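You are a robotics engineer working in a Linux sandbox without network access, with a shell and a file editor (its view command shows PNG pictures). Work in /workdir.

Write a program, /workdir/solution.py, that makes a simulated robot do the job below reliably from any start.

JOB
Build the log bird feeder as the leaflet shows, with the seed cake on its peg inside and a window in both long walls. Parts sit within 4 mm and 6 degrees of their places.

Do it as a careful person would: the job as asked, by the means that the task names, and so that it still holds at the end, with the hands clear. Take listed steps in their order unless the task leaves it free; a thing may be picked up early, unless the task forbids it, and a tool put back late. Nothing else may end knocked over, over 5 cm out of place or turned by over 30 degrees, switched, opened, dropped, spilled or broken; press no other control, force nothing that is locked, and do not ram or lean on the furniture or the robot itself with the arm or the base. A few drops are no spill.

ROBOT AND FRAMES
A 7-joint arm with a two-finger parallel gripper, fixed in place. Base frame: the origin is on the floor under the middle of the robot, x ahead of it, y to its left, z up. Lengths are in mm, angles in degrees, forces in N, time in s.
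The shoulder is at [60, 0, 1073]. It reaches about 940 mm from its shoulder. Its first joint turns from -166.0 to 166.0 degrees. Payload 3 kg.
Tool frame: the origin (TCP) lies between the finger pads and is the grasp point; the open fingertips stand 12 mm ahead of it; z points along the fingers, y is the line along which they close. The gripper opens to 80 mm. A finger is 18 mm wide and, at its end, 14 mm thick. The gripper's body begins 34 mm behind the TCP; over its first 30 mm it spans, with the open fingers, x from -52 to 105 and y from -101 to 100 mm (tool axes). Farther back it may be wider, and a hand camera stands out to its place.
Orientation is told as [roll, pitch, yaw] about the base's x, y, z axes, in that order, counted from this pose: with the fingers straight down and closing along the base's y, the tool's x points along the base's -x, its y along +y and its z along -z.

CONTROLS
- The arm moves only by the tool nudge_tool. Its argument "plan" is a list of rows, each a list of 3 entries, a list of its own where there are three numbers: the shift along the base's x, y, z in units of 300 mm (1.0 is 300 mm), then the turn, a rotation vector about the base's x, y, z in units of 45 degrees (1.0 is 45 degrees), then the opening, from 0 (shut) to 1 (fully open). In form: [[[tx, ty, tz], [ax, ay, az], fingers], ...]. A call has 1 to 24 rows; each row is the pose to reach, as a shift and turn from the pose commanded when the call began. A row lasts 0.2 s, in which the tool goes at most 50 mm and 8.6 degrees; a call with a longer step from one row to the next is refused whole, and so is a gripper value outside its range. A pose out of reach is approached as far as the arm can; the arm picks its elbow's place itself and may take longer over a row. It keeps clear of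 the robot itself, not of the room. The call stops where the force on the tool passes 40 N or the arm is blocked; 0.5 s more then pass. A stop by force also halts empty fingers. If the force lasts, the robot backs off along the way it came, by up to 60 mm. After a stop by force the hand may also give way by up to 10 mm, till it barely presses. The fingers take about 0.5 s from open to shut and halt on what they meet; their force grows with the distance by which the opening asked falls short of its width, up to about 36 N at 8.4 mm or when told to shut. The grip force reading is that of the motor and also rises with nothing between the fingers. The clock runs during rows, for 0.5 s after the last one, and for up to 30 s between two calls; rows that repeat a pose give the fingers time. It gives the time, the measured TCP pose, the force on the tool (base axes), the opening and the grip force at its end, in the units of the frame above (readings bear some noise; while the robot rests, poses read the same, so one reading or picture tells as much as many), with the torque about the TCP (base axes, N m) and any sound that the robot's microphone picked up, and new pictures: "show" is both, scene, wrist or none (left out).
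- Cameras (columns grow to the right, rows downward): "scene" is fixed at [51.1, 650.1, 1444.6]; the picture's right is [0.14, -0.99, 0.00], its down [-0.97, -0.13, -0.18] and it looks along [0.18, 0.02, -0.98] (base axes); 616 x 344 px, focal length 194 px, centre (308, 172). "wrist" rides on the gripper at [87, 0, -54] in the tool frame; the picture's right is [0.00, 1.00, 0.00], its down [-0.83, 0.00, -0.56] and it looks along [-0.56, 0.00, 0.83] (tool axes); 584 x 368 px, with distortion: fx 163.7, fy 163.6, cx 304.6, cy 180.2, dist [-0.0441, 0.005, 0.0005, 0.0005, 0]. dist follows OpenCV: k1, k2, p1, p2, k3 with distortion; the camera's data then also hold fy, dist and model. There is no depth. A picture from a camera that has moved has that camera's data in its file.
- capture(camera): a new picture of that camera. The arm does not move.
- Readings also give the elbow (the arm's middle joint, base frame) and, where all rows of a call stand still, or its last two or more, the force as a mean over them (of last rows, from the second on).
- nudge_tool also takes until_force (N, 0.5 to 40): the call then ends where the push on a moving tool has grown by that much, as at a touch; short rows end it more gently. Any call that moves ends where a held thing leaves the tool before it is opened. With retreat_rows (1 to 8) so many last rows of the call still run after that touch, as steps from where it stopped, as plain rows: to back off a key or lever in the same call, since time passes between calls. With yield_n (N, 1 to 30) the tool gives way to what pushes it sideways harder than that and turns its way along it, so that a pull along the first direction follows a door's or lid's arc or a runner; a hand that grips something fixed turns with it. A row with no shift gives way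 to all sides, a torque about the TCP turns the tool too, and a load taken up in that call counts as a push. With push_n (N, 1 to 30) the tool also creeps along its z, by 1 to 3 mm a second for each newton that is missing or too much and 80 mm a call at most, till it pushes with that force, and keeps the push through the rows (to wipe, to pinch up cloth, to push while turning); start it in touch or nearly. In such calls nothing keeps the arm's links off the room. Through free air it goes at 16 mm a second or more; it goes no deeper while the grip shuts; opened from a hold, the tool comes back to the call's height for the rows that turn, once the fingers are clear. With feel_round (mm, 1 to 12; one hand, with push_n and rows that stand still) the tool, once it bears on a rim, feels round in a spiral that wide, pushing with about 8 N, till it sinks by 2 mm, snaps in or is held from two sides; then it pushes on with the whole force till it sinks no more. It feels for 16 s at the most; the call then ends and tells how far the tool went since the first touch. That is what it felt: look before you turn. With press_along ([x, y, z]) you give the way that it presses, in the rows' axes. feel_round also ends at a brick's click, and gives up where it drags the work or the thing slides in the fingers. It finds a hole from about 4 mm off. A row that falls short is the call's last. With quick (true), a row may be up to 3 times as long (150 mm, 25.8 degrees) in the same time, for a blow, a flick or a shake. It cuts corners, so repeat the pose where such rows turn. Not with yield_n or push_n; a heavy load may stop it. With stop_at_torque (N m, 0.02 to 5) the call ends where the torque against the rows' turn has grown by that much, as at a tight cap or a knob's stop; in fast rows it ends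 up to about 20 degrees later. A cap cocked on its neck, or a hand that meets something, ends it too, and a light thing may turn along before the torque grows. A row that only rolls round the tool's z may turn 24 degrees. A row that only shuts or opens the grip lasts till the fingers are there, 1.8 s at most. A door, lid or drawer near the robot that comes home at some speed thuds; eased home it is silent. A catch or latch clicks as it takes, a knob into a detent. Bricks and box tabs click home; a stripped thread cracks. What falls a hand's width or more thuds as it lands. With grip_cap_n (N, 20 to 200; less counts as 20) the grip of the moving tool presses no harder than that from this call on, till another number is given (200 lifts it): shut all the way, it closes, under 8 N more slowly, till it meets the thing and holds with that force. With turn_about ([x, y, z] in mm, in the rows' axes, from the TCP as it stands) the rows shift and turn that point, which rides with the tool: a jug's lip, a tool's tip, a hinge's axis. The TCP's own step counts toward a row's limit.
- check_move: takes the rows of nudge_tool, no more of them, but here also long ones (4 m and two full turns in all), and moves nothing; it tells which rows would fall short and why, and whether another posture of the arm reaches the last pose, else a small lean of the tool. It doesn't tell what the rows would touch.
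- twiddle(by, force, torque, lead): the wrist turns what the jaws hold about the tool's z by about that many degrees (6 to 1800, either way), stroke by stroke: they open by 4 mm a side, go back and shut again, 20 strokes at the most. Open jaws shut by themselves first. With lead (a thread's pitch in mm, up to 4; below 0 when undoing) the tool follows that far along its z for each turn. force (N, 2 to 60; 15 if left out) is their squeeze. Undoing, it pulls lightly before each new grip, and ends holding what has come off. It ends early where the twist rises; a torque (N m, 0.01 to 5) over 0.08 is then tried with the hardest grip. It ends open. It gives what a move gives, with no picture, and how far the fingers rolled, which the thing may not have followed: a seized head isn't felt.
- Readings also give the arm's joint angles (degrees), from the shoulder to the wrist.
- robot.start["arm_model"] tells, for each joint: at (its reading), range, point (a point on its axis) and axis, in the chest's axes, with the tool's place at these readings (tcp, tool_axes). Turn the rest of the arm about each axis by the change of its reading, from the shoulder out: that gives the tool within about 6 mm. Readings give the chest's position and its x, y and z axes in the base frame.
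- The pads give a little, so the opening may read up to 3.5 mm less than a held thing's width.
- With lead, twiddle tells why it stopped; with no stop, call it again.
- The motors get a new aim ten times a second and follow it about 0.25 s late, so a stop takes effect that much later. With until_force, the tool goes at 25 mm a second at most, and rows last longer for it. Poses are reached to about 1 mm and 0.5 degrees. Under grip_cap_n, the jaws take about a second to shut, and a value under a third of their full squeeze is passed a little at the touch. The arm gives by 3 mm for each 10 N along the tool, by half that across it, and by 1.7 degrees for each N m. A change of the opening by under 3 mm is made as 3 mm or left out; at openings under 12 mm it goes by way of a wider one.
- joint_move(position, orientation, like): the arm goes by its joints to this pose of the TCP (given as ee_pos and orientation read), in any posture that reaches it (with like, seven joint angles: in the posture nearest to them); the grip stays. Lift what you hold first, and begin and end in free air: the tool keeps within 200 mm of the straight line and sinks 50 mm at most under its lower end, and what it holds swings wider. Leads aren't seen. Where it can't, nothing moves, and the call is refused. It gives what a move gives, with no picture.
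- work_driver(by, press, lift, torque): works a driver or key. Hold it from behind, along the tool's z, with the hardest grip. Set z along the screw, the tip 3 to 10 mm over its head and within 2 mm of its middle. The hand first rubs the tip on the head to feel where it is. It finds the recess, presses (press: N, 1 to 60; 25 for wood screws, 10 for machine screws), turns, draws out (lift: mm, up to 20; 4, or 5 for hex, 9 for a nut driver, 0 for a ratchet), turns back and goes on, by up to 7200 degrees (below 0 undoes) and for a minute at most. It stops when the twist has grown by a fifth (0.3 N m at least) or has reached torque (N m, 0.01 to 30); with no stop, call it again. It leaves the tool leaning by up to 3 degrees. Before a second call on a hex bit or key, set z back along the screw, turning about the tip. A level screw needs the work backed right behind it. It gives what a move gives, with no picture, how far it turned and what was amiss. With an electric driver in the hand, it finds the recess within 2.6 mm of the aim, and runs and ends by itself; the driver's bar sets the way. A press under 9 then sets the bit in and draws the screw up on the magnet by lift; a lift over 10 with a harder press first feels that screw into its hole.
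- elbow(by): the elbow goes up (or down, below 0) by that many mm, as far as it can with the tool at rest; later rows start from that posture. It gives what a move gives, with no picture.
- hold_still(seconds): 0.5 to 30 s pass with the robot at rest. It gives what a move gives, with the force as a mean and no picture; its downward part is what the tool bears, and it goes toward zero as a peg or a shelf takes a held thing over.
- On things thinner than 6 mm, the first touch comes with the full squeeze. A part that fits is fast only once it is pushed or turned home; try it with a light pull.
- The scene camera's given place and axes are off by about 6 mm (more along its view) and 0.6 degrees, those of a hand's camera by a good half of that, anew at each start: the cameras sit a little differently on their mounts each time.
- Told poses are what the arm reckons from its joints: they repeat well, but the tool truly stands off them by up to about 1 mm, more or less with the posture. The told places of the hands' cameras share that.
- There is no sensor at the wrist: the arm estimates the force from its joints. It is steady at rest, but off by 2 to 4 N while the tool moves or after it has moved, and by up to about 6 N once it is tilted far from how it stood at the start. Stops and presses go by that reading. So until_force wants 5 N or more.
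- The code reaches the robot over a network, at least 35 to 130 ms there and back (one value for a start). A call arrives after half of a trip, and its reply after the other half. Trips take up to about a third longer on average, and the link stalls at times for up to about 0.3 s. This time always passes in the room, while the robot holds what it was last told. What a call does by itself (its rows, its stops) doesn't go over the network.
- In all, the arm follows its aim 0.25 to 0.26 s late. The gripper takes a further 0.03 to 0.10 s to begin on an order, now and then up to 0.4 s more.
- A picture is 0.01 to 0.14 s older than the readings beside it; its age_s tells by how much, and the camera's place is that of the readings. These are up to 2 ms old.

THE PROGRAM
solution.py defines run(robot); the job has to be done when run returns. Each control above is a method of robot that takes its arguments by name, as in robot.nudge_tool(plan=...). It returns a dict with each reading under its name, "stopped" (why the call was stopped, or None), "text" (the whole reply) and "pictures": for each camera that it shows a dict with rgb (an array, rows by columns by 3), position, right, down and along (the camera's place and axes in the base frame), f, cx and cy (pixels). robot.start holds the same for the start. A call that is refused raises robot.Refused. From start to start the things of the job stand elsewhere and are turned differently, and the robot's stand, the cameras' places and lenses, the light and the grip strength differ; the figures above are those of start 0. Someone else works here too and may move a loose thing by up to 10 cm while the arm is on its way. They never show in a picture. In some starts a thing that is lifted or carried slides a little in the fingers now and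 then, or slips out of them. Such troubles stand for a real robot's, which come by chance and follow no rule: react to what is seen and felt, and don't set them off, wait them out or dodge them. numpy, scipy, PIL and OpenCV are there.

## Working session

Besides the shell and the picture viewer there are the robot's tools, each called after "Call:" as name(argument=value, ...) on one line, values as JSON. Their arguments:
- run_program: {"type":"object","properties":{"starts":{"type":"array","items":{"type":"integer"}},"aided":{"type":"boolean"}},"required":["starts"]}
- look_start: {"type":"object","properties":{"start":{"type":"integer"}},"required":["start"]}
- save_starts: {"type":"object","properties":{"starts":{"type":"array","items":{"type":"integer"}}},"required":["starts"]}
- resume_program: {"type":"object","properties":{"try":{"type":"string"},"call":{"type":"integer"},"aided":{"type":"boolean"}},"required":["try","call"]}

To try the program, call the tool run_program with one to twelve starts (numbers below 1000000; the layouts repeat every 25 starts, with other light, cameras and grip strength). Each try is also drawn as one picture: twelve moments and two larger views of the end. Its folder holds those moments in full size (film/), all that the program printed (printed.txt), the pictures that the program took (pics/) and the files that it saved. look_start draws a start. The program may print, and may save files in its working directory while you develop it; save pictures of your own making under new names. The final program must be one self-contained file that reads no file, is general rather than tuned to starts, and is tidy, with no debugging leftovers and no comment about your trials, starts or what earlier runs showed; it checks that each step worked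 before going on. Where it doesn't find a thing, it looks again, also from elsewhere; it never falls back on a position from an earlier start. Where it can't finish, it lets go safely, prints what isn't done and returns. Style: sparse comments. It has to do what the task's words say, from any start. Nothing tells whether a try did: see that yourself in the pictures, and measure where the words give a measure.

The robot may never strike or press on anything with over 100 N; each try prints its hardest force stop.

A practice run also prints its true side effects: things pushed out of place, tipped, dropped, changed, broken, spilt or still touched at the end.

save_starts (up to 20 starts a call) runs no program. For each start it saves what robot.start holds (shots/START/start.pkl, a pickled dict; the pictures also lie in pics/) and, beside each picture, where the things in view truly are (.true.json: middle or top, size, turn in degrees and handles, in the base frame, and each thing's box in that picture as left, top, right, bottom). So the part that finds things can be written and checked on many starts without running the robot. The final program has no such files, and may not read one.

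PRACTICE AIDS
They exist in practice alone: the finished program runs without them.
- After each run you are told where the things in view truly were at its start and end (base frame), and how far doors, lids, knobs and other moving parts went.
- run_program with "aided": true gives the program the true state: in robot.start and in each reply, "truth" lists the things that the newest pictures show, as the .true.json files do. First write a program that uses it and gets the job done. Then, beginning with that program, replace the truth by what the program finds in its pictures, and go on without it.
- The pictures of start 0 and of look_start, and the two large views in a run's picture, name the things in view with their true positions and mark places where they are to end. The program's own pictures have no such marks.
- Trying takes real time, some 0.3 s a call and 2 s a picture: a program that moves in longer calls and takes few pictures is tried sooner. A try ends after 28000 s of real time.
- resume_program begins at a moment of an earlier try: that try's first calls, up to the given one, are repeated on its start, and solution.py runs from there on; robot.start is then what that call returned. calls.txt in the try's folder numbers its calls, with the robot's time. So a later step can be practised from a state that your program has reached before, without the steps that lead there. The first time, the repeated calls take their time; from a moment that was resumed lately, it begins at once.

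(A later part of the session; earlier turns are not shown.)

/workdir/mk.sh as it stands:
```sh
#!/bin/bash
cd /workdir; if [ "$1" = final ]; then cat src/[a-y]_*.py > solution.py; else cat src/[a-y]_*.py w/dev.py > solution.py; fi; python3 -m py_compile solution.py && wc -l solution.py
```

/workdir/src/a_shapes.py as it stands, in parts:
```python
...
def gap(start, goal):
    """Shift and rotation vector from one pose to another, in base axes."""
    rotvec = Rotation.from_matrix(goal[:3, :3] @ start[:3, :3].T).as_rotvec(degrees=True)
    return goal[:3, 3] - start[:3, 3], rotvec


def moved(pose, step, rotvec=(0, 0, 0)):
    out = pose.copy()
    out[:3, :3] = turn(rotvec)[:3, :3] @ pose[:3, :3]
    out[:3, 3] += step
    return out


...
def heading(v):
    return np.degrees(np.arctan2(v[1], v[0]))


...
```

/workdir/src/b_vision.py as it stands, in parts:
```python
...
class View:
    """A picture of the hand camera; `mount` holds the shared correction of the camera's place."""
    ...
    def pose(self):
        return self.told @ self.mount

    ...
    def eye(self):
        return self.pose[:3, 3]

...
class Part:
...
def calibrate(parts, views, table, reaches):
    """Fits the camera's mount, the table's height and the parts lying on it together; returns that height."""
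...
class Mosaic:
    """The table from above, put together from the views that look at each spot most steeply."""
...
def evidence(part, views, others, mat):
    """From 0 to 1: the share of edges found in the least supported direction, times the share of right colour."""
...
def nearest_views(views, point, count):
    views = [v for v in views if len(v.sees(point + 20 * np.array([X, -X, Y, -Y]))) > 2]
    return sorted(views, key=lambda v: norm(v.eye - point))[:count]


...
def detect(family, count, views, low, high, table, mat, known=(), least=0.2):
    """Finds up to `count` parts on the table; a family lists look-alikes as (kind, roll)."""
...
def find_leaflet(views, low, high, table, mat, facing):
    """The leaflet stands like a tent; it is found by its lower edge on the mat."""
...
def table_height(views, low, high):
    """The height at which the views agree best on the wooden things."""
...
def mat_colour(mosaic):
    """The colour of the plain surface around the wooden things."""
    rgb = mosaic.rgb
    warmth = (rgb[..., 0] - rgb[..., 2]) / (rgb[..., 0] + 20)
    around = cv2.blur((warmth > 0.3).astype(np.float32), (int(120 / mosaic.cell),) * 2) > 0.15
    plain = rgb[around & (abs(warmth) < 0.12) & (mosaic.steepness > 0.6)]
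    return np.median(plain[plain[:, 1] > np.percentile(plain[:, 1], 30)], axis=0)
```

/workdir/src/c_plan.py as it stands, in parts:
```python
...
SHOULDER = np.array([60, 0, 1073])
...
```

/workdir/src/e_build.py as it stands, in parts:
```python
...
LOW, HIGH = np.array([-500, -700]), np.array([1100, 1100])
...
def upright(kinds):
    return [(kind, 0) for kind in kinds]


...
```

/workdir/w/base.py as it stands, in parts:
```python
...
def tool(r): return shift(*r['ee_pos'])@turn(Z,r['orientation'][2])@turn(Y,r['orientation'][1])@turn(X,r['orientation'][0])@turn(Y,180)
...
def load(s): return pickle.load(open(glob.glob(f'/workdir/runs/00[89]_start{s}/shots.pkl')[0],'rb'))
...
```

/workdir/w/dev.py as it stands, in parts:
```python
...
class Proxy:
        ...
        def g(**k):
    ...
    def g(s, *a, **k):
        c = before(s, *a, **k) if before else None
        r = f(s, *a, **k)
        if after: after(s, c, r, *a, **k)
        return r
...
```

```bash
cd /workdir; cat src/e_build.py
```

```text
# ---------------------------------------------------------------- the job

FAMILIES = [(["roof half"], 2), (["cake"], 1), (["ridge"], 1), (["perch"], 1),
            (["notch-up log", "notch-down log", "gable"], 6), (["short log"], 6)]
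LOW, HIGH = np.array([-500, -700]), np.array([1100, 1100])
FOUND = 0.3
SOFT_GRIP = 42.7  # the opening that presses the cake with about 4 N


class Stuck(Exception):
    pass


def family_of(kind):
    return next(kinds for kinds, _ in FAMILIES if kind in kinds)


def upright(kinds):
    return [(kind, 0) for kind in kinds]


class Builder:
    def __init__(self, robot):
        self.arm = Arm(robot)
        self.scene = self.mat = None
        self.carried = self.held = None

    # ---- getting about

    def route(self, goal):
        """A way over everything, as low as it can be, to a pose in free air."""
        arm, points = self.arm, hand_points(max(self.arm.opening, self.arm.width))[::2]
        if self.carried:
            points = np.vstack([points, apply(self.held, self.carried.shape.skin[::4])])
        relief = self.scene.relief(self.scene.others(self.carried), (arm.aim[:3, 3] + goal[:3, 3]) / 2, extent=800, cell=4.0)
        options = []
        for pull in (0, 40, 100, 200):
            path = arc(arm.aim, goal, pull)
            clear = (path[:, 2, 3] - relief.room(path, points, 20)).max() + 14
            path[:, 2, 3] = np.linspace(max(arm.aim[2, 3], clear), max(goal[2, 3], clear), len(path))
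            options.append((clear + pull / 4 + 100 * np.isinf(strain(path)).sum(), path))
        path = min(options, key=lambda option: option[0])[1]
        lift = [path[0]] * 2 if path[0, 2, 3] > arm.aim[2, 3] + 1 else []
        drop = [path[-1], goal] if path[-1, 2, 3] > goal[2, 3] + 1 else []
        return *lift, *path[1:], *drop

    def travel(self, goal):
        arm = self.arm
        if arm.move(*self.route(goal)):
            return True
        if arm.stopped:
            return False
        arm.straighten()
        return arm.move(*self.route(goal))

    def look_at(self, point, height, yaw=0, pitch=0):
        """A picture from about this height over the point, from further back or up where there is no room."""
        offset = point - SHOULDER
        relief = self.scene.relief(self.scene.others(self.carried), point, extent=500, cell=4.0)
        for back in range(0, 400, 20):
            pose = from_polar(max(norm(offset[:2]) - back, 360), heading(offset), self.scene.table, yaw, pitch) @ shift(-40, 0, -height)
            pose[2, 3] += max(20 - relief.room(pose[None], hand_points(80), 20)[0], 0)
            if strain(pose[None])[0] < 4:
                break
        self.arm.opening = self.arm.opening if self.carried else 80.0
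        self.travel(pose)
        return self.arm.look()

    def swing(self, radius, azimuth):
        arm = self.arm
        for _ in range(2):
            if arm.move(*arc(moved(arm.aim, (OVERVIEW - arm.aim[2, 3]) * Z), from_polar(radius, azimuth, OVERVIEW))):
                return
            arm.straighten()
        raise Stuck("the arm could not look round")

    def sweep(self, radius, azimuths):
        views, now = [], polar(self.arm.aim)[1]
        for azimuth in sorted(azimuths, reverse=abs(now - max(azimuths)) < abs(now - min(azimuths))):
            self.swing(radius, azimuth)
            views.append(self.arm.look())
        return views

    # ---- finding things

    def survey(self):
        views = []
        for radius, azimuths in ((400, range(-30, 91, 24)), (560, range(-75, 102, 22))):
            views += self.sweep(radius, azimuths)
            table = table_height(views, LOW, HIGH)
            self.mat = mat_colour(Mosaic(views, LOW, HIGH, table, 6.0))
            floors = detect(upright(["floor"]), 1, views, LOW, HIGH, table, self.mat, least=0.15)
            if floors:
                break
        else:
            raise Stuck("the feeder's floor was not found")
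        floor, facing = floors[0], heading(floors[0].middle - SHOULDER)
        self.swing(400, facing + 9)
        self.arm.straighten()
        views += self.sweep(620, np.linspace(facing - 45, min(facing + 63, 104), 7))
        leaflet = find_leaflet(views, LOW, HIGH, table, self.mat, facing)
        if not leaflet:
            raise Stuck("the leaflet was not found")
        scene = self.scene = Scene(table, floor, [], [leaflet], Ground(views, LOW, HIGH, table, self.mat, [floor, leaflet]))
        close = [self.look_at(floor.middle, *how) for how in ((190, 0, 0), (130, -80, 0), (150, 0, -22), (120, 0, 18), (130, 100, 0))]
        scene.table = calibrate([floor], close + nearest_views(views, floor.middle, 3), table, (8, 6, 5, 4, 3, 2, 2, 1.5, 1.5))
        leaflet.pose[2, 3] = scene.table
        fit([leaflet], sorted(views, key=lambda v: norm(v.eye - leaflet.pose[:3, 3]))[:5], reaches=(4, 3, 2))
        views += close
        for kinds, count in FAMILIES:
            scene.loose += detect(upright(kinds), count + 1, views, LOW, HIGH, scene.table, self.mat, scene.others(None), 0.25)
        for part in sorted(scene.loose, key=lambda p: heading(p.middle - SHOULDER)):
            if not any(norm(v.eye - part.middle) < 270 for v in nearest_views(views, part.middle, 1)):
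                views.append(self.look_at(part.middle, 150))
        for k, part in enumerate(scene.loose):
            scene.loose[k] = identify(part, upright(family_of(part.kind)), views, scene.others(part), scene.table, self.mat)
        scene.loose = [part for kinds, count in FAMILIES for part in
                       sorted((p for p in scene.loose if p.kind in kinds and p.score > FOUND), key=lambda p: -p.score)[:count]]
        scene.table = calibrate(scene.others(None), views, scene.table, (2, 1.5, 1.5, 1.2))
        scene.ground = Ground(views, LOW, HIGH, scene.table, self.mat, scene.others(None) + [leaflet])

    def missing(self):
        have = [p.kind for p in self.scene.others(None)]
        lacking = [(kinds, count - sum(kind in kinds for kind in have)) for kinds, count in FAMILIES]
        return [(kinds, count) for kinds, count in lacking if count > 0]

    def search(self, around):
        """Looks for the parts that are not where they were thought to be, ever further round."""
        scene, views, facing = self.scene, [], heading(self.scene.floor.middle - SHOULDER)
        for height, yaw, spread in ((190, 0, 220), (230, 70, 320), (0, 0, 1000)):
            if height:
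                views.append(self.look_at(around, height, yaw))
                self.review(views[-1], 260)
            else:
                views += self.sweep(540, np.linspace(facing - 50, min(facing + 70, 100), 7))
            low, high = np.maximum(around[:2] - spread, LOW), np.minimum(around[:2] + spread, HIGH)
            for kinds, count in self.missing():
                scene.loose += detect(upright(kinds), count, views, low, high, scene.table, self.mat, scene.others(None), FOUND + 0.1)
            if not self.missing():
                return

    def still_there(self, part, view):
        """Refits a loose part to the picture; False if it isn't there."""
        trial = settle(Part(part.kind, part.pose), [view], self.scene.others(part), self.mat)
        if trial.score > FOUND:
            part.pose, part.score = trial.pose, trial.score
        return trial.score > FOUND

    def review(self, view, radius):
        """Forgets the loose parts that should show well in this picture and don't."""
        scene, gone = self.scene, []
        for part in [p for p in scene.loose if p is not self.carried and norm(p.middle - view.eye) < radius]:
            others, spots = scene.others(part), part.skin[::40]
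            if len(view.sees(spots, part.near(others))) > 0.7 * len(spots) and view.eye[2] - scene.table > 0.5 * norm(part.middle - view.eye):
                if evidence(part, [view], others, self.mat) < FOUND and not self.still_there(part, view):
                    gone.append(part)
        scene.loose = [p for p in scene.loose if p not in gone]
        return gone

    def track_house(self, view):
        house = self.scene.house
        level = shift(z=self.scene.table - self.scene.floor.pose[2, 3])
        for part in house:
            part.pose = level @ part.pose
        others = self.scene.floor.near(self.scene.loose)
        fit(house, [view], others, (6, 4, 2.5, 1.5), (3, 3, 0.3, 1e-3, 1e-3, 2))

    def track_held(self, view):
        part, tool, best = self.carried, view.tool, None
        others = part.near(self.scene.others(part))
        kind, slack = ("pinched cake", (0.3, 1, 1, 1, 1, 0.01)) if part.kind == "cake" else (part.kind, (4, 1, 4, 1, 4, 1))
        for dx, dz, pitch in [(0, 0, 0)] + list(itertools.product((0, 7, -7), (0, 6), (0, 9, -9)))[1:]:
            trial = Part(kind, tool @ shift(dx, 0, dz) @ turn(Y, pitch) @ self.held)
            fit([trial], [view], others, (10, 7, 4, 3, 2, 1.5), slack, tool[:3, :3])
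            trial.score = evidence(trial, [view], others, self.mat)
            best = trial if best is None or trial.score > best.score else best
            if best.score > FOUND:
                break
        part.pose, part.score, self.held = best.pose, best.score, inv(tool) @ best.pose

    def slot_pose(self, step, slot, view):
        """Where the slot is, going by the parts that it rests on."""
        scene = self.scene
        supports = [p for p in scene.house if p.step is not None and p.step == STEPS[step][2]]
        if not supports:
            return scene.floor.pose @ slot
        for part in supports:
            fit([part], [view], scene.others(part), (2, 1.5, 1.2), (0.15, 0.15, 0.02, 1e-3, 0.02, 0.1), part.pose[:3, :3])
        nominal = np.array([apply(p.slot, X * apply(inv(p.slot), slot[:3, 3])[0]) for p in supports])
        actual = np.array([apply(p.pose @ inv(p.slot), point) for p, point in zip(supports, nominal)])
        yaw = heading(actual[1] - actual[0]) - heading(nominal[1] - nominal[0])
        return shift(*actual.mean(0)) @ turn(Z, yaw) @ shift(*-nominal.mean(0)) @ slot

    # ---- handling

    def pick(self, grasp):
        """Takes the part up; False if it has to be planned anew."""
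        arm, scene, part = self.arm, self.scene, grasp.part
        arm.opening, planned = grasp.opening, part.pose @ grasp.tool
        if not self.travel(moved(planned, 55 * Z)):
            return self.back_off(planned, part.middle)
        view = arm.look()
        if not self.still_there(part, view):
            scene.loose.remove(part)
        gone = self.review(view, 230) if part in scene.loose else [part]
        if gone:
            self.search(gone[0].middle)
            return False
        goal = part.pose @ grasp.tool
        if rows_between(planned, goal, 12) > 0.5:
            return False
        if not (arm.move(moved(goal, 40 * Z)) and arm.move(goal, pace=5, until_force=10)):
            return self.back_off(planned, part.middle)
        if part.kind == "cake":
            arm.grip(54)
            arm.grip(SOFT_GRIP)
            part.pose = part.pose @ turn(Z, heading(-grasp.tool[:, 0]))
        else:
            arm.grip(0)
        if not self.gripped(part, 0.3 * abs(polar(goal)[5])):
            arm.grip(grasp.opening)
            return self.back_off(planned, part.middle)
        self.carried, self.held = part, inv(arm.pose) @ part.pose
        self.held[1, 3] -= apply(self.held, (0, BUILD[part.kind].y, 14))[1] if abs(grasp.tool[2, 1]) < 0.05 else 0
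        arm.rise(30, pace=12)
        return self.holding()

    def back_off(self, pose, around):
        """After a failed approach: notes the pose, gets clear and looks at what lies around."""
        self.scene.failed.append(pose)
        self.arm.rise(50)
        if self.review(self.look_at(around, 170), 280):
            self.search(around)
        return False

    def gripped(self, part, slack=0.0):
        if part.kind == "cake":
            return self.arm.squeeze > 0.8
        return abs(self.arm.width - BUILD[part.kind].width + 0.7) < 2.5 + slack

    def holding(self):
        """Whether the part is still in the fingers; if not, it is looked for."""
        part = self.carried
        if self.gripped(part, 4):
            return True
        self.carried = None
        self.scene.loose.remove(part)
        self.arm.rise(40)
        self.search(apply(self.arm.pose @ self.held, part.shape.middle))
        return False

    def carry(self, pose, height):
        """Brings the held part to this height over a pose; False if it didn't get there."""
        arrived = self.travel(moved(pose @ inv(self.held), height * Z))
        if self.holding() and not arrived:
            self.scene.failed.append(pose @ inv(self.held))
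            self.arm.rise(30)
        return arrived and self.carried is not None

    def let_go(self):
        arm, part = self.arm, self.carried
        part.pose, self.carried = arm.pose @ self.held, None
        arm.grip(BUILD[part.kind].width + 4)
        arm.move(arm.aim @ shift(z=-18), moved(arm.aim @ shift(z=-18), 32 * Z), pace=12)

    def set_aside(self, step):
        arm, part = self.arm, self.carried
        self.track_held(arm.look())
        spot = self.scene.free_spot(part, self.held, step)
        if spot is None:
            raise Stuck(f"there is no room to put the {part.kind} down")
        if not self.carry(spot, 20):
            return
        self.track_held(arm.look())
        arm.move(moved(spot @ inv(self.held), 8 * Z))
        arm.move(moved(spot @ inv(self.held), -4 * Z), pace=2, until_force=7)
        self.let_go()
        part.pose = spot
        self.still_there(part, arm.look())

    def insert(self, seat):
        """Lowers the held part; where it catches, slides it in widening rings under a light push."""
        arm, spot = self.arm, (0, 0, 0)

        def at(height, x, y, yaw):
            return moved(seat @ shift(x, y) @ turn(Z, yaw), height * Z) @ inv(self.held)

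        def height():
            return (inv(seat) @ arm.pose @ self.held)[2, 3] / seat[2, 2]

        for _ in range(4):
            arm.move(at(-2, *spot), pace=2, until_force=8)
            level = height()
            if level < 2.2:
                return True
            for radius in (0.7, 1.3, 1.9, 2.5):
                ring = [(radius * np.cos(a), radius * np.sin(a), 0.2 * radius * np.sin(3 * a))
                        for a in np.linspace(0, 2 * np.pi, int(6 + 4 * radius))]
                arm.run([at(level - 1.4, *point) for point in ring])
                if height() < level - 0.8:
                    spot = ring[-1]
                    break
            else:
                return False
        return False

    def build_in(self, step, slots, index, variant):
        arm, scene, part = self.arm, self.scene, self.carried
        slot, depth = slots[index], BUILD[part.kind].depth
        seat = scene.floor.pose @ slot @ variant
        if not self.carry(seat, depth + 14):
            return
        for _ in range(3):
            view = arm.look()
            self.track_held(view)
            self.track_house(view)
            seat = self.slot_pose(step, slot, view) @ variant
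            arm.move(moved(seat @ inv(self.held), (depth + 3) * Z), pace=6)
            if self.insert(seat):
                break
            arm.move(moved(seat @ inv(self.held), (depth + 10) * Z), pace=4)
            if not self.holding():
                return
        else:
            scene.failed.append(seat @ inv(self.held))
            return
        square = scene.floor.pose @ slot @ variant @ inv(self.held)
        square[2, 3] = arm.pose[2, 3] + 0.3
        arm.move(square, pace=1.5)
        self.let_go()
        view = arm.look()
        self.track_house(view)
        slot = slot if part.kind == "roof half" else slot @ variant
        if self.seated(part, self.slot_pose(step, slot, view), view):
            part.step, part.slot = step, slot
            scene.loose.remove(part)
            scene.house.append(part)
            del slots[index]
        if arm.swivel > 25:
            arm.straighten()

    def seated(self, part, pose, view):
        others, trials = self.scene.others(part), []
        for height, pitch in ((0, 0), (6, 0), (3, 3), (3, -3)):
            trial = Part(part.kind, moved(pose, height * Z) @ turn(Y, pitch))
            fit([trial], [view], others, (5, 3, 2, 1.5), (2, 2, 2, 1, 2, 1), pose[:3, :3])
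            trial.score = evidence(trial, [view], others, self.mat)
            trials.append(trial)
        best = max(trials, key=lambda p: p.score + 0.03 * (p is trials[0]))
        part.pose, part.score = best.pose, best.score
        step, rotvec = gap(pose, best.pose)
        if best.score > FOUND and norm(step) < 3 and norm(rotvec[:2]) < 2.5:
            part.pose = moved(pose, step * (1, 1, 0), rotvec * Z)
            return True
        return False

    def choose(self, step, slots):
        """The next grasp, and whether its part is to be built in rather than moved out of the way."""
        scene, kind = self.scene, STEPS[step][0]
        if not any(p.kind == kind for p in scene.loose):
            self.search(scene.floor.middle)
        parts = [p for p in scene.loose if p.kind == kind]
        if not parts:
            raise Stuck(f"no {kind} was found")
        grasps = [scene.grasp(p, scene.others(p), slots) for p in parts]
        if all(g.tool is None for g in grasps):
            grasps = [scene.next_grasp(p, slots) for p in parts]
        grasp = min(grasps, key=lambda g: g.cost + norm(g.part.middle - scene.floor.middle) / 80)
        if grasp.tool is None:
            raise Stuck(f"the hand can't get at a {kind}")
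        urgent = scene.endangered(step, grasp.part)
        rescue = scene.next_grasp(urgent) if urgent else None
        return (rescue, False) if rescue and rescue.tool is not None else (grasp, grasp.part.kind == kind)

    def do_step(self, step):
        slots, wanted = list(STEPS[step][1]), False
        for _ in range(20):
            if not self.carried:
                grasp, wanted = self.choose(step, slots)
                if not self.pick(grasp):
                    continue
            seat = self.scene.seat_for(self.carried, self.held, slots) if wanted else None
            if seat:
                self.build_in(step, slots, *seat)
            else:
                self.set_aside(step)
            if not slots:
                return
        raise Stuck(f"the {STEPS[step][0]} would not go in")

    def build(self):
        for step in range(len(STEPS)):
            self.do_step(step)
        self.arm.rise(120)


def run(robot):
    builder = Builder(robot)
    try:
        builder.survey()
        builder.build()
    except Stuck as reason:
        print("Not finished:", reason)
```

```bash
cd /workdir; cat w/dev.py; echo -----; cat w/hooks.py; echo -----; cat w/replay.py; echo ----; cat w/sum.sh; echo ----; cat w/show.py; echo; cat resume.txt; ls runs | tail -30; du -sh runs; df -h /workdir
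```

```text
# ======== development harness (not part of the final program)
import sys, types, pickle, time, glob, os, traceback
np.set_printoptions(precision=2, suppress=True, linewidth=220)
_m = types.ModuleType("sol"); _m.__dict__.update(globals()); sys.modules["sol"] = _m
for _c in list(globals().values()):
    if isinstance(_c, type) and _c.__module__ == __name__: _c.__module__ = "sol"
_log = open("log.txt", "w"); _S = types.SimpleNamespace(calls=0, pics=0, t=0, b=None, rec=[], t0=time.time(), tag="", replies=[])
def L(*a): print("%4d %4.0f %4.0f" % (_S.calls, _S.t, time.time() - _S.t0), *a, file=_log, flush=True)
def V6(a, b): d = inv(a) @ b; return np.concatenate(gap(np.eye(4), d))
def GD(t):
    r = Rotation.from_matrix((t @ DOWN)[:3, :3]).as_euler("xyz", degrees=True)
    return "x%.0f z%.0f p%.0f r%.0f" % (t[0, 3], t[2, 3], r[1], r[0])
def strip(o): return {**o, "pictures": {c: {**p, "rgb": None} for c, p in o.get("pictures", {}).items()}}
class Proxy:
    def __init__(s, r): s.r = r; s.start = r.start; s.Refused = r.Refused
    def __getattr__(s, n):
        f = getattr(s.r, n)
        def g(**k):
            o = f(**k); _S.calls += 1; _S.t = o.get("t", _S.t)
            if n == "capture": _S.pics += 1
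            if o.get("stopped") and "as much as was asked" not in o["stopped"]: L("STOP", o["stopped"], o["ee_pos"], o["wrist_force"], o["width"])
            for key in o:
                if "sound" in key or "hear" in key: L("SOUND", o[key])
            if n != "capture": _S.last = o
            _S.replies.append((n, k, strip(o)))
            return o
        return g
def _wrap(cls, name, before=None, after=None):
    f = getattr(cls, name)
    def g(s, *a, **k):
        c = before(s, *a, **k) if before else None
        r = f(s, *a, **k)
        if after: after(s, c, r, *a, **k)
        return r
    setattr(cls, name, g)
def _rec(tag, b, view, part=None):
    _S.rec.append(dict(tag=tag, pic=view.n, tool=view.tool, width=view.w, mount=view.mount.copy(), mat=b.mat, table=b.scene.table,
                       parts=[(p.kind, p.pose.copy(), "me" if p is part else "house" if p in b.scene.house else "loose") for p in b.scene.others(None)]))
def _look(s, c, v): v.n, v.w = _S.pics, s.width
_wrap(Arm, "look", None, _look)
def _checkpoint(b, step):
    st = dict(scene=b.scene, mat=b.mat, arm={k: v for k, v in b.arm.__dict__.items() if k != "robot"}, step=step, calls=_S.calls, t=_S.t)
    pickle.dump(st, open(f"cp_{step}.pkl", "wb")); pickle.dump(_S.rec, open("rec.pkl", "wb")); L("=== STEP", step, STEPS[step][0] if step < len(STEPS) else "end")
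exec(open("/workdir/w/hooks.py").read())
_run = run
def run(robot):
    robot = Proxy(robot); _S.t = robot.start["t"]
    try:
        if robot.start["t"] > 1:
            folder, step = open("/workdir/resume.txt").read().split()
            st = pickle.load(open(f"/workdir/runs/{folder}/cp_{step}.pkl", "rb"))
            def survey(b):
                b.scene, b.mat = st["scene"], st["mat"]; b.arm.__dict__.update(st["arm"]); _S.calls = st["calls"]
            Builder.survey = survey
            do = Builder.do_step
            Builder.do_step = lambda b, k: None if k < st["step"] else do(b, k)
        _run(robot)
    except Exception:
        L(traceback.format_exc()); raise
    finally:
        pickle.dump((strip(robot.start), _S.replies), open("replies.pkl", "wb")); pickle.dump(_S.rec, open("rec.pkl", "wb")); L("END pics", _S.pics)
        print("real %.0f s, %d pictures" % (time.time() - _S.t0, _S.pics))
-----
_wrap(Builder, "do_step", lambda b, k: _checkpoint(b, k))
_wrap(Builder, "survey", None, lambda b, c, r: L("survey z %.2f" % b.scene.table, V6(np.eye(4), b.arm.mount), "floor", b.scene.floor.middle, "%.1f" % heading(b.scene.floor.pose[:, 0]), " ".join("%s:%.0f" % (p.kind[:7], 100 * p.score) for p in b.scene.loose)))
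_wrap(Builder, "pick", lambda b, g: L("pick", g.part.kind, g.part.middle.round(), "c%.1f" % g.cost, GD(g.tool), "open %.0f" % g.opening), lambda b, c, r, g: r or L("  PICK FAILED", b.arm.width))
_wrap(Builder, "still_there", lambda b, p, v: p.pose, lambda b, c, r, p, v: (L("  there", r, p.kind, "%.2f" % p.score, V6(c, p.pose)), _rec("there", b, v, p)))
_wrap(Builder, "track_held", lambda b, v: b.held, lambda b, c, r, v: (L("  held %.2f" % b.carried.score, V6(c, b.held), "w", b.arm.width), _rec("held", b, v, b.carried)))
_wrap(Builder, "track_house", lambda b, v: b.scene.floor.pose, lambda b, c, r, v: L("  house", V6(c, b.scene.floor.pose)))
_wrap(Builder, "slot_pose", None, lambda b, c, r, k, s, v: (L("  slot", V6(b.scene.floor.pose @ s, r)), _rec("slot", b, v, b.carried)))
_wrap(Builder, "seated", None, lambda b, c, r, p, pose, v: (L("  seated" if r else "  NOT SEATED", "%.2f" % p.score, V6(pose, p.pose)), _rec("seated", b, v, p)))
_wrap(Builder, "set_aside", lambda b, k: L("  SET ASIDE"))
_wrap(Builder, "search", lambda b, a: (L("  SEARCH", b.missing(), a), list(b.scene.loose))[1], lambda b, c, r, a: L("  SEARCHED", [(p.kind, p.middle, round(p.score, 2), p.pose[2, :3]) for p in b.scene.loose if p not in c], "missing", b.missing()))
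_wrap(Builder, "review", None, lambda b, c, r, v, k: r and (L("  GONE", [(p.kind, p.middle) for p in r]), _rec("gone", b, v)))
_wrap(Builder, "back_off", lambda b, p, a: L("  BACK OFF", V6(p, b.arm.pose), b.arm.width))
def _ins(b, seat): _S.seat = seat; _S.b = b; L("  insert from", V6(seat, b.arm.pose @ b.held))
def _ins2(b, c, r, seat): _S.seat = None; L("  inserted" if r else "  INSERT FAILED")
_wrap(Builder, "insert", _ins, _ins2)
_S.seat = None
def _run2(a, c, r, poses, **k):
    if _S.seat is not None: L("    ", "down" if k else "ring", V6(_S.seat, a.pose @ _S.b.held), _S.last["wrist_force"])
_wrap(Arm, "run", None, _run2)
_wrap(Arm, "grip", None, lambda a, c, r, o, **k: o or L("  grip", a.width, _S.last["finger_force"]))
_wrap(Arm, "straighten", lambda a: _S.last["joint angles"], lambda a, c, r: L("  straighten", c, _S.last["joint angles"]))
_wrap(Builder, "travel", None, lambda b, c, r, g: r or L("  TRAVEL FAILED", polar(g), polar(b.arm.pose), _S.last["joint angles"], [_S.last[k] for k in _S.last if "reach" in k]))
_wrap(Builder, "look_at", None, lambda b, c, r, *a: None)
_wrap(Builder, "track_held", lambda b, v: b.held, lambda b, c, r, v: (abs(V6(c, b.held)).max() > 2.5 or b.carried.score < 0.4) and L("  SLID", b.carried.kind, "%.2f" % b.carried.score, V6(c, b.held)))
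-----
"""replay.py FOLDER [ncalls]: runs the current dev solution against a run's recorded replies."""
import sys,pickle,glob,os,cv2,runpy,cProfile,pstats
folder=glob.glob(f'/workdir/runs/{sys.argv[1]}*')[0]; most=int(sys.argv[2]) if len(sys.argv)>2 else 1e9
start,replies=pickle.load(open(folder+'/replies.pkl','rb'))
pics=[f for f in sorted(glob.glob(folder+'/pics/*_wrist.png'),key=lambda f:int(os.path.basename(f).split('_')[0]))][1:]
class End(BaseException): pass
class R:
    Refused=type('Refused',(Exception,),{}); start=start; n=0; k=0
    def __getattr__(s,name):
        def f(**k):
            if s.n>=min(len(replies),most) or replies[s.n][0]!=name: raise End(s.n,name)
            o=replies[s.n][2]; s.n+=1
            if name=='capture': o={**o,'pictures':{'wrist':{**o['pictures']['wrist'],'rgb':cv2.imread(pics[s.k])[:,:,::-1].copy()}}}; s.k+=1
            return o
        return f
d='/tmp/rp'+sys.argv[1]; os.makedirs(d,exist_ok=True); os.chdir(d)
pr=cProfile.Profile(); pr.enable()
try: runpy.run_path('/workdir/solution.py')['run'](R())
except End as e: print('end',e)
pr.disable()
if os.environ.get('P'): pstats.Stats(pr).sort_stats('cumtime').print_stats('solution',25)
import resource; print('MB',resource.getrusage(0).ru_maxrss/1024); print(open('log.txt').read()[:int(os.environ.get('L',1500))])
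----
#!/bin/bash
# sum.sh RUN: the notable lines of each try
for d in /workdir/runs/$1_*; do echo "## $(basename $d) $(grep '=== STEP' $d/log.txt | tail -1 | cut -c1-40) rings $(grep -c ' ring ' $d/log.txt) | $(tail -1 $d/log.txt)"; grep -E 'STOP|FAILED|NOT SEATED|ASIDE|SEARCH|GONE|BACK OFF|SOUND|False|Error|SLID|DRAG|ROLL|CHECK|MOVED' $d/log.txt | sed 's/; the commanded pose is now the measured one//' | cut -c1-${W:-190} | head -${H:-14}; done
----
"""show.py RUN i j ... : overlays of recorded fits (no indices: list them)"""
from base import *
import sys
def records(run):
    folder=glob.glob(f'/workdir/runs/{run}*')[0]
    rec=pickle.load(open(folder+'/rec.pkl','rb')); start,replies=pickle.load(open(folder+'/replies.pkl','rb'))
    caps=[o['pictures']['wrist'] for n,k,o in replies if n=='capture']
    pics=sorted(glob.glob(folder+'/pics/*_wrist.png'),key=lambda f:int(os.path.basename(f).split('_')[0]))[-len(caps):]
    def get(i):
        r=rec[i]; p=dict(caps[r['pic']-1]); p['rgb']=cv2.imread(pics[r['pic']-1])[:,:,::-1].copy()
        return r,View(p,r['tool'],r['width'],r['mount']),[Part(k,q) for k,q,_ in r['parts']]
    return rec,get
if __name__=='__main__':
    rec,get=records(sys.argv[1])
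    if len(sys.argv)==2: print(' | '.join('%d %s %s'%(i,r['tag'],''.join(k[:7] for k,_,w in r['parts'] if w=='me')) for i,r in enumerate(rec)))
    else:
        K=float(os.environ.get('K',2)); crop=tuple(map(int,os.environ.get('C','20,300,140,470').split(','))); ims=[]
        for i in map(int,sys.argv[2:]):
            r,v,P=get(i); ims.append(overlay(v,P if not os.environ.get('RAW') else [],K,crop))
        sheet(ims,min(len(ims),int(os.environ.get('N',2))),'/workdir/w/a.png')

019_start6 0
014_start6
015_start6
016_start6
017_start6
018_start6
019_start6
020_start6
021_start6
022_start6
023_start1
023_start2
023_start5
023_start6
024_start101
024_start102
024_start103
024_start104
024_start105
024_start106
024_start107
024_start108
024_start110
024_start111
024_start112
024_start113
025_start101
025_start102
025_start110
025_start111
025_start112
1.3G	runs
Filesystem      Size  Used Avail Use% Mounted on
/dev/vda        252G  2.7G   79G   4% /
```

```bash
cd /workdir; ./mk.sh; H=10 w/sum.sh 025; H=5 w/sum.sh 024; cat w/base.py; ls w
```

```text
1487 solution.py
## 025_start101  rings 0 | there False 0.44
there False 0.44
## 025_start102  rings 0 | 102 [53, 50, 47, 44] 52.5/0.1 49.5/0.1 46.8/0.7! 43.8/2.4! | 43.8/2.3 43.8/2.6 43.8/1.8 43.8/2.1 up 43.8/2.1 43.8/2.4 shake 43.8/2.4 43.8/2.3 43.8/2.4 44.1/3.4
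## 025_start110  rings 0 | there False 0.6
there False 0.6
## 025_start111  rings 0 | 111 [52, 49, 46, 43] 52.4/0.1 49.6/0.0 47.3/2.5 42.8/2.3! | 43.5/2.5 44.2/3.4 44.2/2.8 44.5/4.0 up 43.9/2.4 44.2/2.4 shake 44.2/3.3 43.5/1.8 43.9/1.7 44.9/5.0
## 025_start112  rings 0 | 112 [50, 47, 44, 41] 50.0/0.1 47.5/1.0 43.2/2.7! 41.0/3.3 | 41.0/3.5 41.0/4.4 41.0/3.6 41.0/4.2 up 41.0/3.8 41.0/4.2 shake 41.0/4.5 41.0/3.5 41.0/4.1 41.0/4.2
## 024_start101  314  514 1381 === STEP 9 roof half rings 8 |  347  572 1544 END pics 85
  62  145  478 STOP stopped in row 3: the held thing left the tool [499.4, -322.3, 760.9] [-0.8, 0.3, 1.0] 44.8
  66  150  494   SLID cake 0.38 [ 7.37 -0.16 -3.47  0.   -1.78 -0.09]
  72  162  528 STOP stopped in row 7: the held thing left the tool [610.7, -82.5, 782.1] [-2.2, 2.2, -0.2] 46.0
  77  167  540   NOT SEATED 0.52 [ 2.36 -0.15 -2.26  0.19  0.57  0.01]
  79  169  545   PICK FAILED 72.0
## 024_start102   59  114  430 === STEP 0 cake rings 0 |  106  193  566 END pics 47
  66  147  471 STOP stopped in row 3: the held thing left the tool [496.8, 140.6, 760.3] [-2.3, 1.1, 1.0] 45.6
  70  153  486   SEARCH [(['cake'], 1)] [390.59 400.92 840.99]
  88  171  529   SEARCHED [] missing [(['cake'], 1)]
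  88  171  529   SEARCH [(['cake'], 1)] [375.49 400.86 757.38]
 106  193  566   SEARCHED [] missing [(['cake'], 1)]
## 024_start103   55  100  393 === STEP 0 cake rings 0 |  144  272  728 END pics 55
  62  116  424 STOP stopped in row 3: the held thing left the tool [665.0, -88.1, 761.0] [-0.1, 1.4, 1.1] 40.2
  66  126  444   SEARCH [(['cake'], 1)] [514.72 122.02 840.67]
  68  131  453   SEARCHED [('cake', array([621.45,  -6.15, 752.27]), 0.66, array([-0.,  0.,  1.]))] missing []
  70  137  465   there False cake 0.66 [0. 0. 0. 0. 0. 0.]
  70  137  465   SEARCH [(['cake'], 1)] [621.45  -6.15 752.27]
## 024_start104  rings 0 |   15   24   51   straighten [67.2, -25.6, 1.0, 145.9, 0.2, 59.5, -0.3] [67.2, -25.6, 1.0, 145.8, 0.2, 59.5, -0.3]
## 024_start105  rings 0 |   15   25   62   straighten [69.7, -25.9, -4.0, 146.0, -2.0, 59.6, 1.5] [66.4, -25.8, -0.9, 146.0, -0.3, 59.6, 0.2]
## 024_start106  rings 0 |   29   42   91 END pics 13
## 024_start107   55  102  395 === STEP 0 cake rings 1 |  138  222  617 END pics 55
  55  102  395   SEARCH [(['cake'], 1)] [381.14 468.76 757.34]
  59  125  421   SEARCHED [('cake', array([306.96, 324.1 , 751.84]), 0.51, array([ 0., -0.,  1.]))] missing []
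  61  131  432   PICK FAILED 72.0
  67  140  445 STOP stopped in row 3: the held thing left the tool [307.1, 325.4, 760.4] [-1.8, 1.0, 2.7] 43.5
  69  143  451   BACK OFF [ 2.13  0.09 -0.66  0.2  -0.1   0.54] 71.8
## 024_start108   55  100  425 === STEP 0 cake rings 0 |  108  189  591 END pics 48
  64  138  475   SLID cake 0.39 [ 7.61  0.74 -5.85  0.08 -3.01  0.01]
  70  146  497   NOT SEATED 0.21 [-0.68  0.03  3.1  -0.07 -4.11  0.  ]
  72  148  502   there False cake 0.21 [0. 0. 0. 0. 0. 0.]
  72  148  502   SEARCH [(['cake'], 1)] [439.3  297.94 770.21]
  90  167  545   SEARCHED [] missing [(['cake'], 1)]
## 024_start110  292  534 1380 === STEP 9 roof half rings 5 |  321  588 1515 END pics 80
  65  126  446   BACK OFF [-0.51  0.66 -0.31 -0.3  -0.2  -1.63] 71.6
  68  129  454   PICK FAILED 79.4
  77  144  487   SLID cake 0.30 [ 4.59  1.64 -4.83 -0.74  3.68  0.01]
 124  232  668   SLID notch-up log 0.39 [-0.05  0.01  0.91  0.06 -0.21 -0.5 ]
 184  340  907   SLID notch-down log 0.36 [ 0.08  0.27  0.27 -0.05  0.05 -0.14]
## 024_start111   55   95  398 === STEP 0 cake rings 1 |  150  292  741 END pics 60
  64  136  453 STOP stopped in row 7: the held thing left the tool [553.0, 206.3, 810.5] [0.2, -0.5, 1.0] 46.2
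  64  136  453   TRAVEL FAILED [565.65  41.51 809.75  52.72  -0.1    0.1 ] [534.3   22.6  810.25  -0.1    0.1   -0.4 ] [22.9, 24.3, -0.1, 129.9, -0.8, 26.0, 1.0] []
  65  137  455   SEARCH [(['cake'], 1), (['notch-up log', 'notch-down log', 'gable'], 1)] [552.89 205.56 842.03]
  83  163  511   SEARCHED [('cake', array([553.97, 205.6 , 752.23]), 0.7, array([0., 0., 1.])), ('gable', array([379.34, 534.52, 765.02]), 0.6, array([-0., -0.,  1.]))] missing []
  91  189  555 STOP stopped in row 7: the held thing left the tool [530.5, 282.6, 809.9] [1.2, -1.3, 1.3] 45.9
## 024_start112   57  116  402 === STEP 0 cake rings 1 |  113  205  574 END pics 49
  63  140  430 STOP stopped in row 3: the held thing left the tool [631.6, -16.7, 761.2] [1.0, -0.1, -0.2] 44.3
  67  146  445   SLID cake 0.37 [ 7.29  0.26 -3.82  0.27 -1.43 -0.05]
  75  157  475   NOT SEATED 0.14 [ 0.88  0.67  1.78 -0.19 -0.79 -0.01]
  77  159  479   there False cake 0.14 [0. 0. 0. 0. 0. 0.]
  77  159  479   SEARCH [(['cake'], 1)] [580.15 199.43 768.77]
## 024_start113   57   88  387 === STEP 0 cake rings 0 |  114  194  586 END pics 50
  60  108  410   PICK FAILED 72.0
  66  117  427 STOP stopped in row 2: the held thing left the tool [483.0, 246.2, 754.8] [1.2, 1.5, 1.3] 46.0
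  70  123  446   SLID cake 0.41 [ 7.68  1.29 -6.01  0.03 -3.35  0.01]
  76  133  472   NOT SEATED 0.16 [-0.39 -0.54 -0.81 -0.01  0.85 -0.01]
  78  135  477   there False cake 0.16 [0. 0. 0. 0. 0. 0.]
import json,time,glob,pickle,os
exec(''.join(open(f).read() for f in sorted(glob.glob('/workdir/src/[a-y]_*.py'))))
np.set_printoptions(precision=2,suppress=True,linewidth=200)
def tool(r): return shift(*r['ee_pos'])@turn(Z,r['orientation'][2])@turn(Y,r['orientation'][1])@turn(X,r['orientation'][0])@turn(Y,180)
def truth(s):
    th={}
    for c in ['scene','wrist']:
        f=f'/workdir/shots/{s}/pics/000_{c}.true.json'
        if os.path.exists(f):
            for t in json.load(open(f))['things']: th[(t['name'],tuple(t['centre']))]=t
    out=[]
    for t in th.values():
        k={'feeder floor':'floor','seed cake':'cake'}.get(t['name'],t['name']);P=shift(*t['centre'][:2],740)@turn(Z,t['yaw'])
        if k=='floor':P=P@shift(0,15,0)
        if k=='roof half':P=P@turn(Z,-90)
        if k=='window log':k='notch-down log' if t['tilt']>90 else 'notch-up log'
        out.append(Part(k,P))
    return out
def load(s): return pickle.load(open(glob.glob(f'/workdir/runs/00[89]_start{s}/shots.pkl')[0],'rb'))
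def sheet(ims,nc,fn):
    ims=list(ims)
    while len(ims)%nc: ims.append(np.zeros_like(ims[0]))
    cv2.imwrite(fn,np.vstack([np.hstack(ims[i:i+nc]) for i in range(0,len(ims),nc)])[:,:,::-1])
def overlay(v,parts,k=2,crop=(0,300,100,510),col=(0,255,255)):
    a,b,c,d=crop;im=cv2.resize((v.image[a:b,c:d]//64).astype(np.uint8),None,fx=k,fy=k,interpolation=cv2.INTER_CUBIC)
    for p in parts:
        for u in v.project(apply(p.pose,p.shape.points[visible_edges(p,v,parts)])):
            cv2.circle(im,(int(round((u[0]-c+.5)*k-.5)),int(round((u[1]-a+.5)*k-.5))),1 if k>2 else 0,col,-1)
    return im
def detected(s):
    D,z,mat,M=pickle.load(open(f'/workdir/w/det{s}.pkl','rb'));P=[]
    for k,p,sc in D:
        if k=='window log':
            k='notch-up log'
            if p[2,2]<0:k='notch-down log';p=p@shift(0,0,24)@turn(X,180)
        q=Part(k,p);q.score=sc;P.append(q)
    out=[]
    for ks,n in [(['floor'],1),(['roof half'],2),(['cake'],1),(['ridge'],1),(['perch'],1),(['notch-up log','notch-down log','gable'],6),(['short log'],6)]:
        out+=[p for p in P if p.kind in ks][:n]
    return out,z,mat,M
a.png
arm0.py
b.pkl
b.png
b2.py
base.py
bund.py
calls.py
det0.pkl
det1.pkl
det10.pkl
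det11.pkl
det12.pkl
det13.pkl
det14.pkl
det15.pkl
det16.pkl
det17.pkl
det18.pkl
det19.pkl
det2.pkl
det20.pkl
det21.pkl
det22.pkl
det23.pkl
det24.pkl
det3.pkl
det5.pkl
det6.pkl
det7.pkl
det8.pkl
det9.pkl
dev.py
exp1.py
exp2.py
exp3.py
geo.py
h1.py
hooks.py
leaf0.pkl
leaf1.pkl
leaf10.pkl
leaf11.pkl
leaf12.pkl
leaf13.pkl
leaf14.pkl
leaf15.pkl
leaf16.pkl
leaf17.pkl
leaf18.pkl
leaf19.pkl
leaf2.pkl
leaf20.pkl
leaf21.pkl
leaf22.pkl
leaf23.pkl
leaf24.pkl
leaf3.pkl
leaf5.pkl
leaf6.pkl
leaf7.pkl
leaf8.pkl
leaf9.pkl
m0.png
m1.png
m2.png
m3.png
m4.png
meas.py
mon.sh
mont.py
mos.py
mos2.py
o1.txt
o2.txt
q.py
replay.py
sh.py
show.py
stats.py
sum.sh
t1.py
t2.py
t3.py
t4.py
t5.py
v1.py
v2.py
v3.py
v4.py
```

```bash
cd /workdir; cat > w/views.py <<'EOF'
from base import *
def allviews(run):
    folder=glob.glob(f'/workdir/runs/{run}*')[0]
    start,replies=pickle.load(open(folder+'/replies.pkl','rb'))
    pics=sorted(glob.glob(folder+'/pics/*_wrist.png'),key=lambda f:int(os.path.basename(f).split('_')[0]))
    ncap=sum(n=='capture' for n,k,o in replies); pics=pics[-ncap:]
    mount=np.eye(4); out=[]; last=start
    for n,k,o in replies:
        if n=='capture':
            p=dict(o['pictures']['wrist']); p['rgb']=cv2.imread(pics[len(out)])[:,:,::-1].copy()
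            out.append(View(p,tool(last),last['width'],mount))
        else: last=o
    return out
EOF
cat > w/c1.py <<'EOF'
from views import *
import sys
for run in sys.argv[1:]:
    V=allviews(run); a=V[:6]
    t=table_height(a,LOW,HIGH); mat=mat_colour(Mosaic(a,LOW,HIGH,t,6.0))
    fl=detect(upright(["floor"]), 1, a, LOW, HIGH, t, mat, least=0.15)
    print(run,len(V),'table',t,mat,[(f.middle,f.score) for f in fl], 'all13',table_height(V[:13],LOW,HIGH))
    f=fl[0]
    lf=find_leaflet(V[:13],LOW,HIGH,t,mat,heading(f.middle-SHOULDER)); print(' leaflet',lf and lf.pose[:3,3])
    if len(V)<18: continue
    close=V[13:18]
    for dz in (0,-8,8):
        V[0].mount[:]=np.eye(4); g=Part('floor',moved(f.pose,dz*Z))
        vs=close+nearest_views(V[:13],f.middle,3)
        z=calibrate([g],vs,t+dz,(8, 6, 5, 4, 3, 2, 2, 1.5, 1.5))
        print('  ',dz,'%.2f'%z,np.concatenate(gap(np.eye(4),V[0].mount)),g.middle,'%.2f'%evidence(g,vs,[],mat))
EOF
cd w; OMP_NUM_THREADS=1 python3 c1.py 024_start113 024_start106 024_start101 024_start107 024_start111
```

```text
024_start113 50 table 732.0 [100.7  107.55 110.05] [(array([540.77, 385.57, 749.25]), 0.389513633226815)] all13 732.0
 leaflet [560.34 570.96 732.  ]
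   0 729.00 [ 0.78  2.12  1.97  0.73 -0.07 -0.35] [543.25 389.29 746.25] 0.47
   -8 720.54 [ 1.36 -0.22  9.28  1.06 -0.35  0.47] [541.75 388.78 737.79] 0.32
   8 735.77 [ 1.27  4.42 -2.27  0.82 -0.12 -0.36] [542.71 388.38 753.02] 0.41
024_start106 13 table 732.0 [104.11 106.95 105.45] [(array([321.33, 329.55, 749.25]), 0.5752326302550388)] all13 732.0
 leaflet None
024_start101 85 table 736.0 [132.81 141.51 141.13] [(array([617.71, -92.61, 753.25]), 0.5471277142252238)] all13 740.0
 leaflet [809.62 -38.04 736.  ]
   0 740.55 [ 0.43 -1.79 -2.2  -0.2   0.11  0.33] [615.23 -91.17 757.8 ] 0.75
   -8 738.09 [-1.11 -0.36  1.08  0.02  0.06  0.37] [616.6  -93.13 755.34] 0.56
   8 740.54 [ 0.43 -1.8  -2.2  -0.2   0.11  0.33] [615.23 -91.17 757.79] 0.75
024_start107 55 table 744.0 [122.1  127.53 125.06] [(array([376.63, 465.02, 761.25]), 0.40338565035865487)] all13 744.0
 leaflet [525.99 597.25 744.  ]
   0 739.68 [-1.46 -2.53  4.11 -0.16  0.23 -0.04] [378.2  468.37 756.93] 0.54
   -8 738.33 [ 1.   -1.62  4.    0.3   0.05 -0.23] [376.46 466.98 755.58] 0.36
   8 741.04 [-0.12 -3.06  2.14 -0.23  0.35 -0.15] [376.22 468.32 758.29] 0.51
024_start111 60 table 740.0 [125.33 132.85 136.41] [(array([476.52, 388.62, 757.25]), 0.5855728026541991)] all13 740.0
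 leaflet [579.16 574.02 740.  ]
   0 740.43 [-2.36 -1.92  1.7  -0.    0.21 -0.1 ] [475.18 387.4  757.68] 0.71
   -8 740.44 [-2.36 -1.92  1.69 -0.    0.21 -0.1 ] [475.18 387.4  757.69] 0.71
   8 740.44 [-2.36 -1.92  1.69 -0.    0.21 -0.1 ] [475.18 387.4  757.69] 0.71
```

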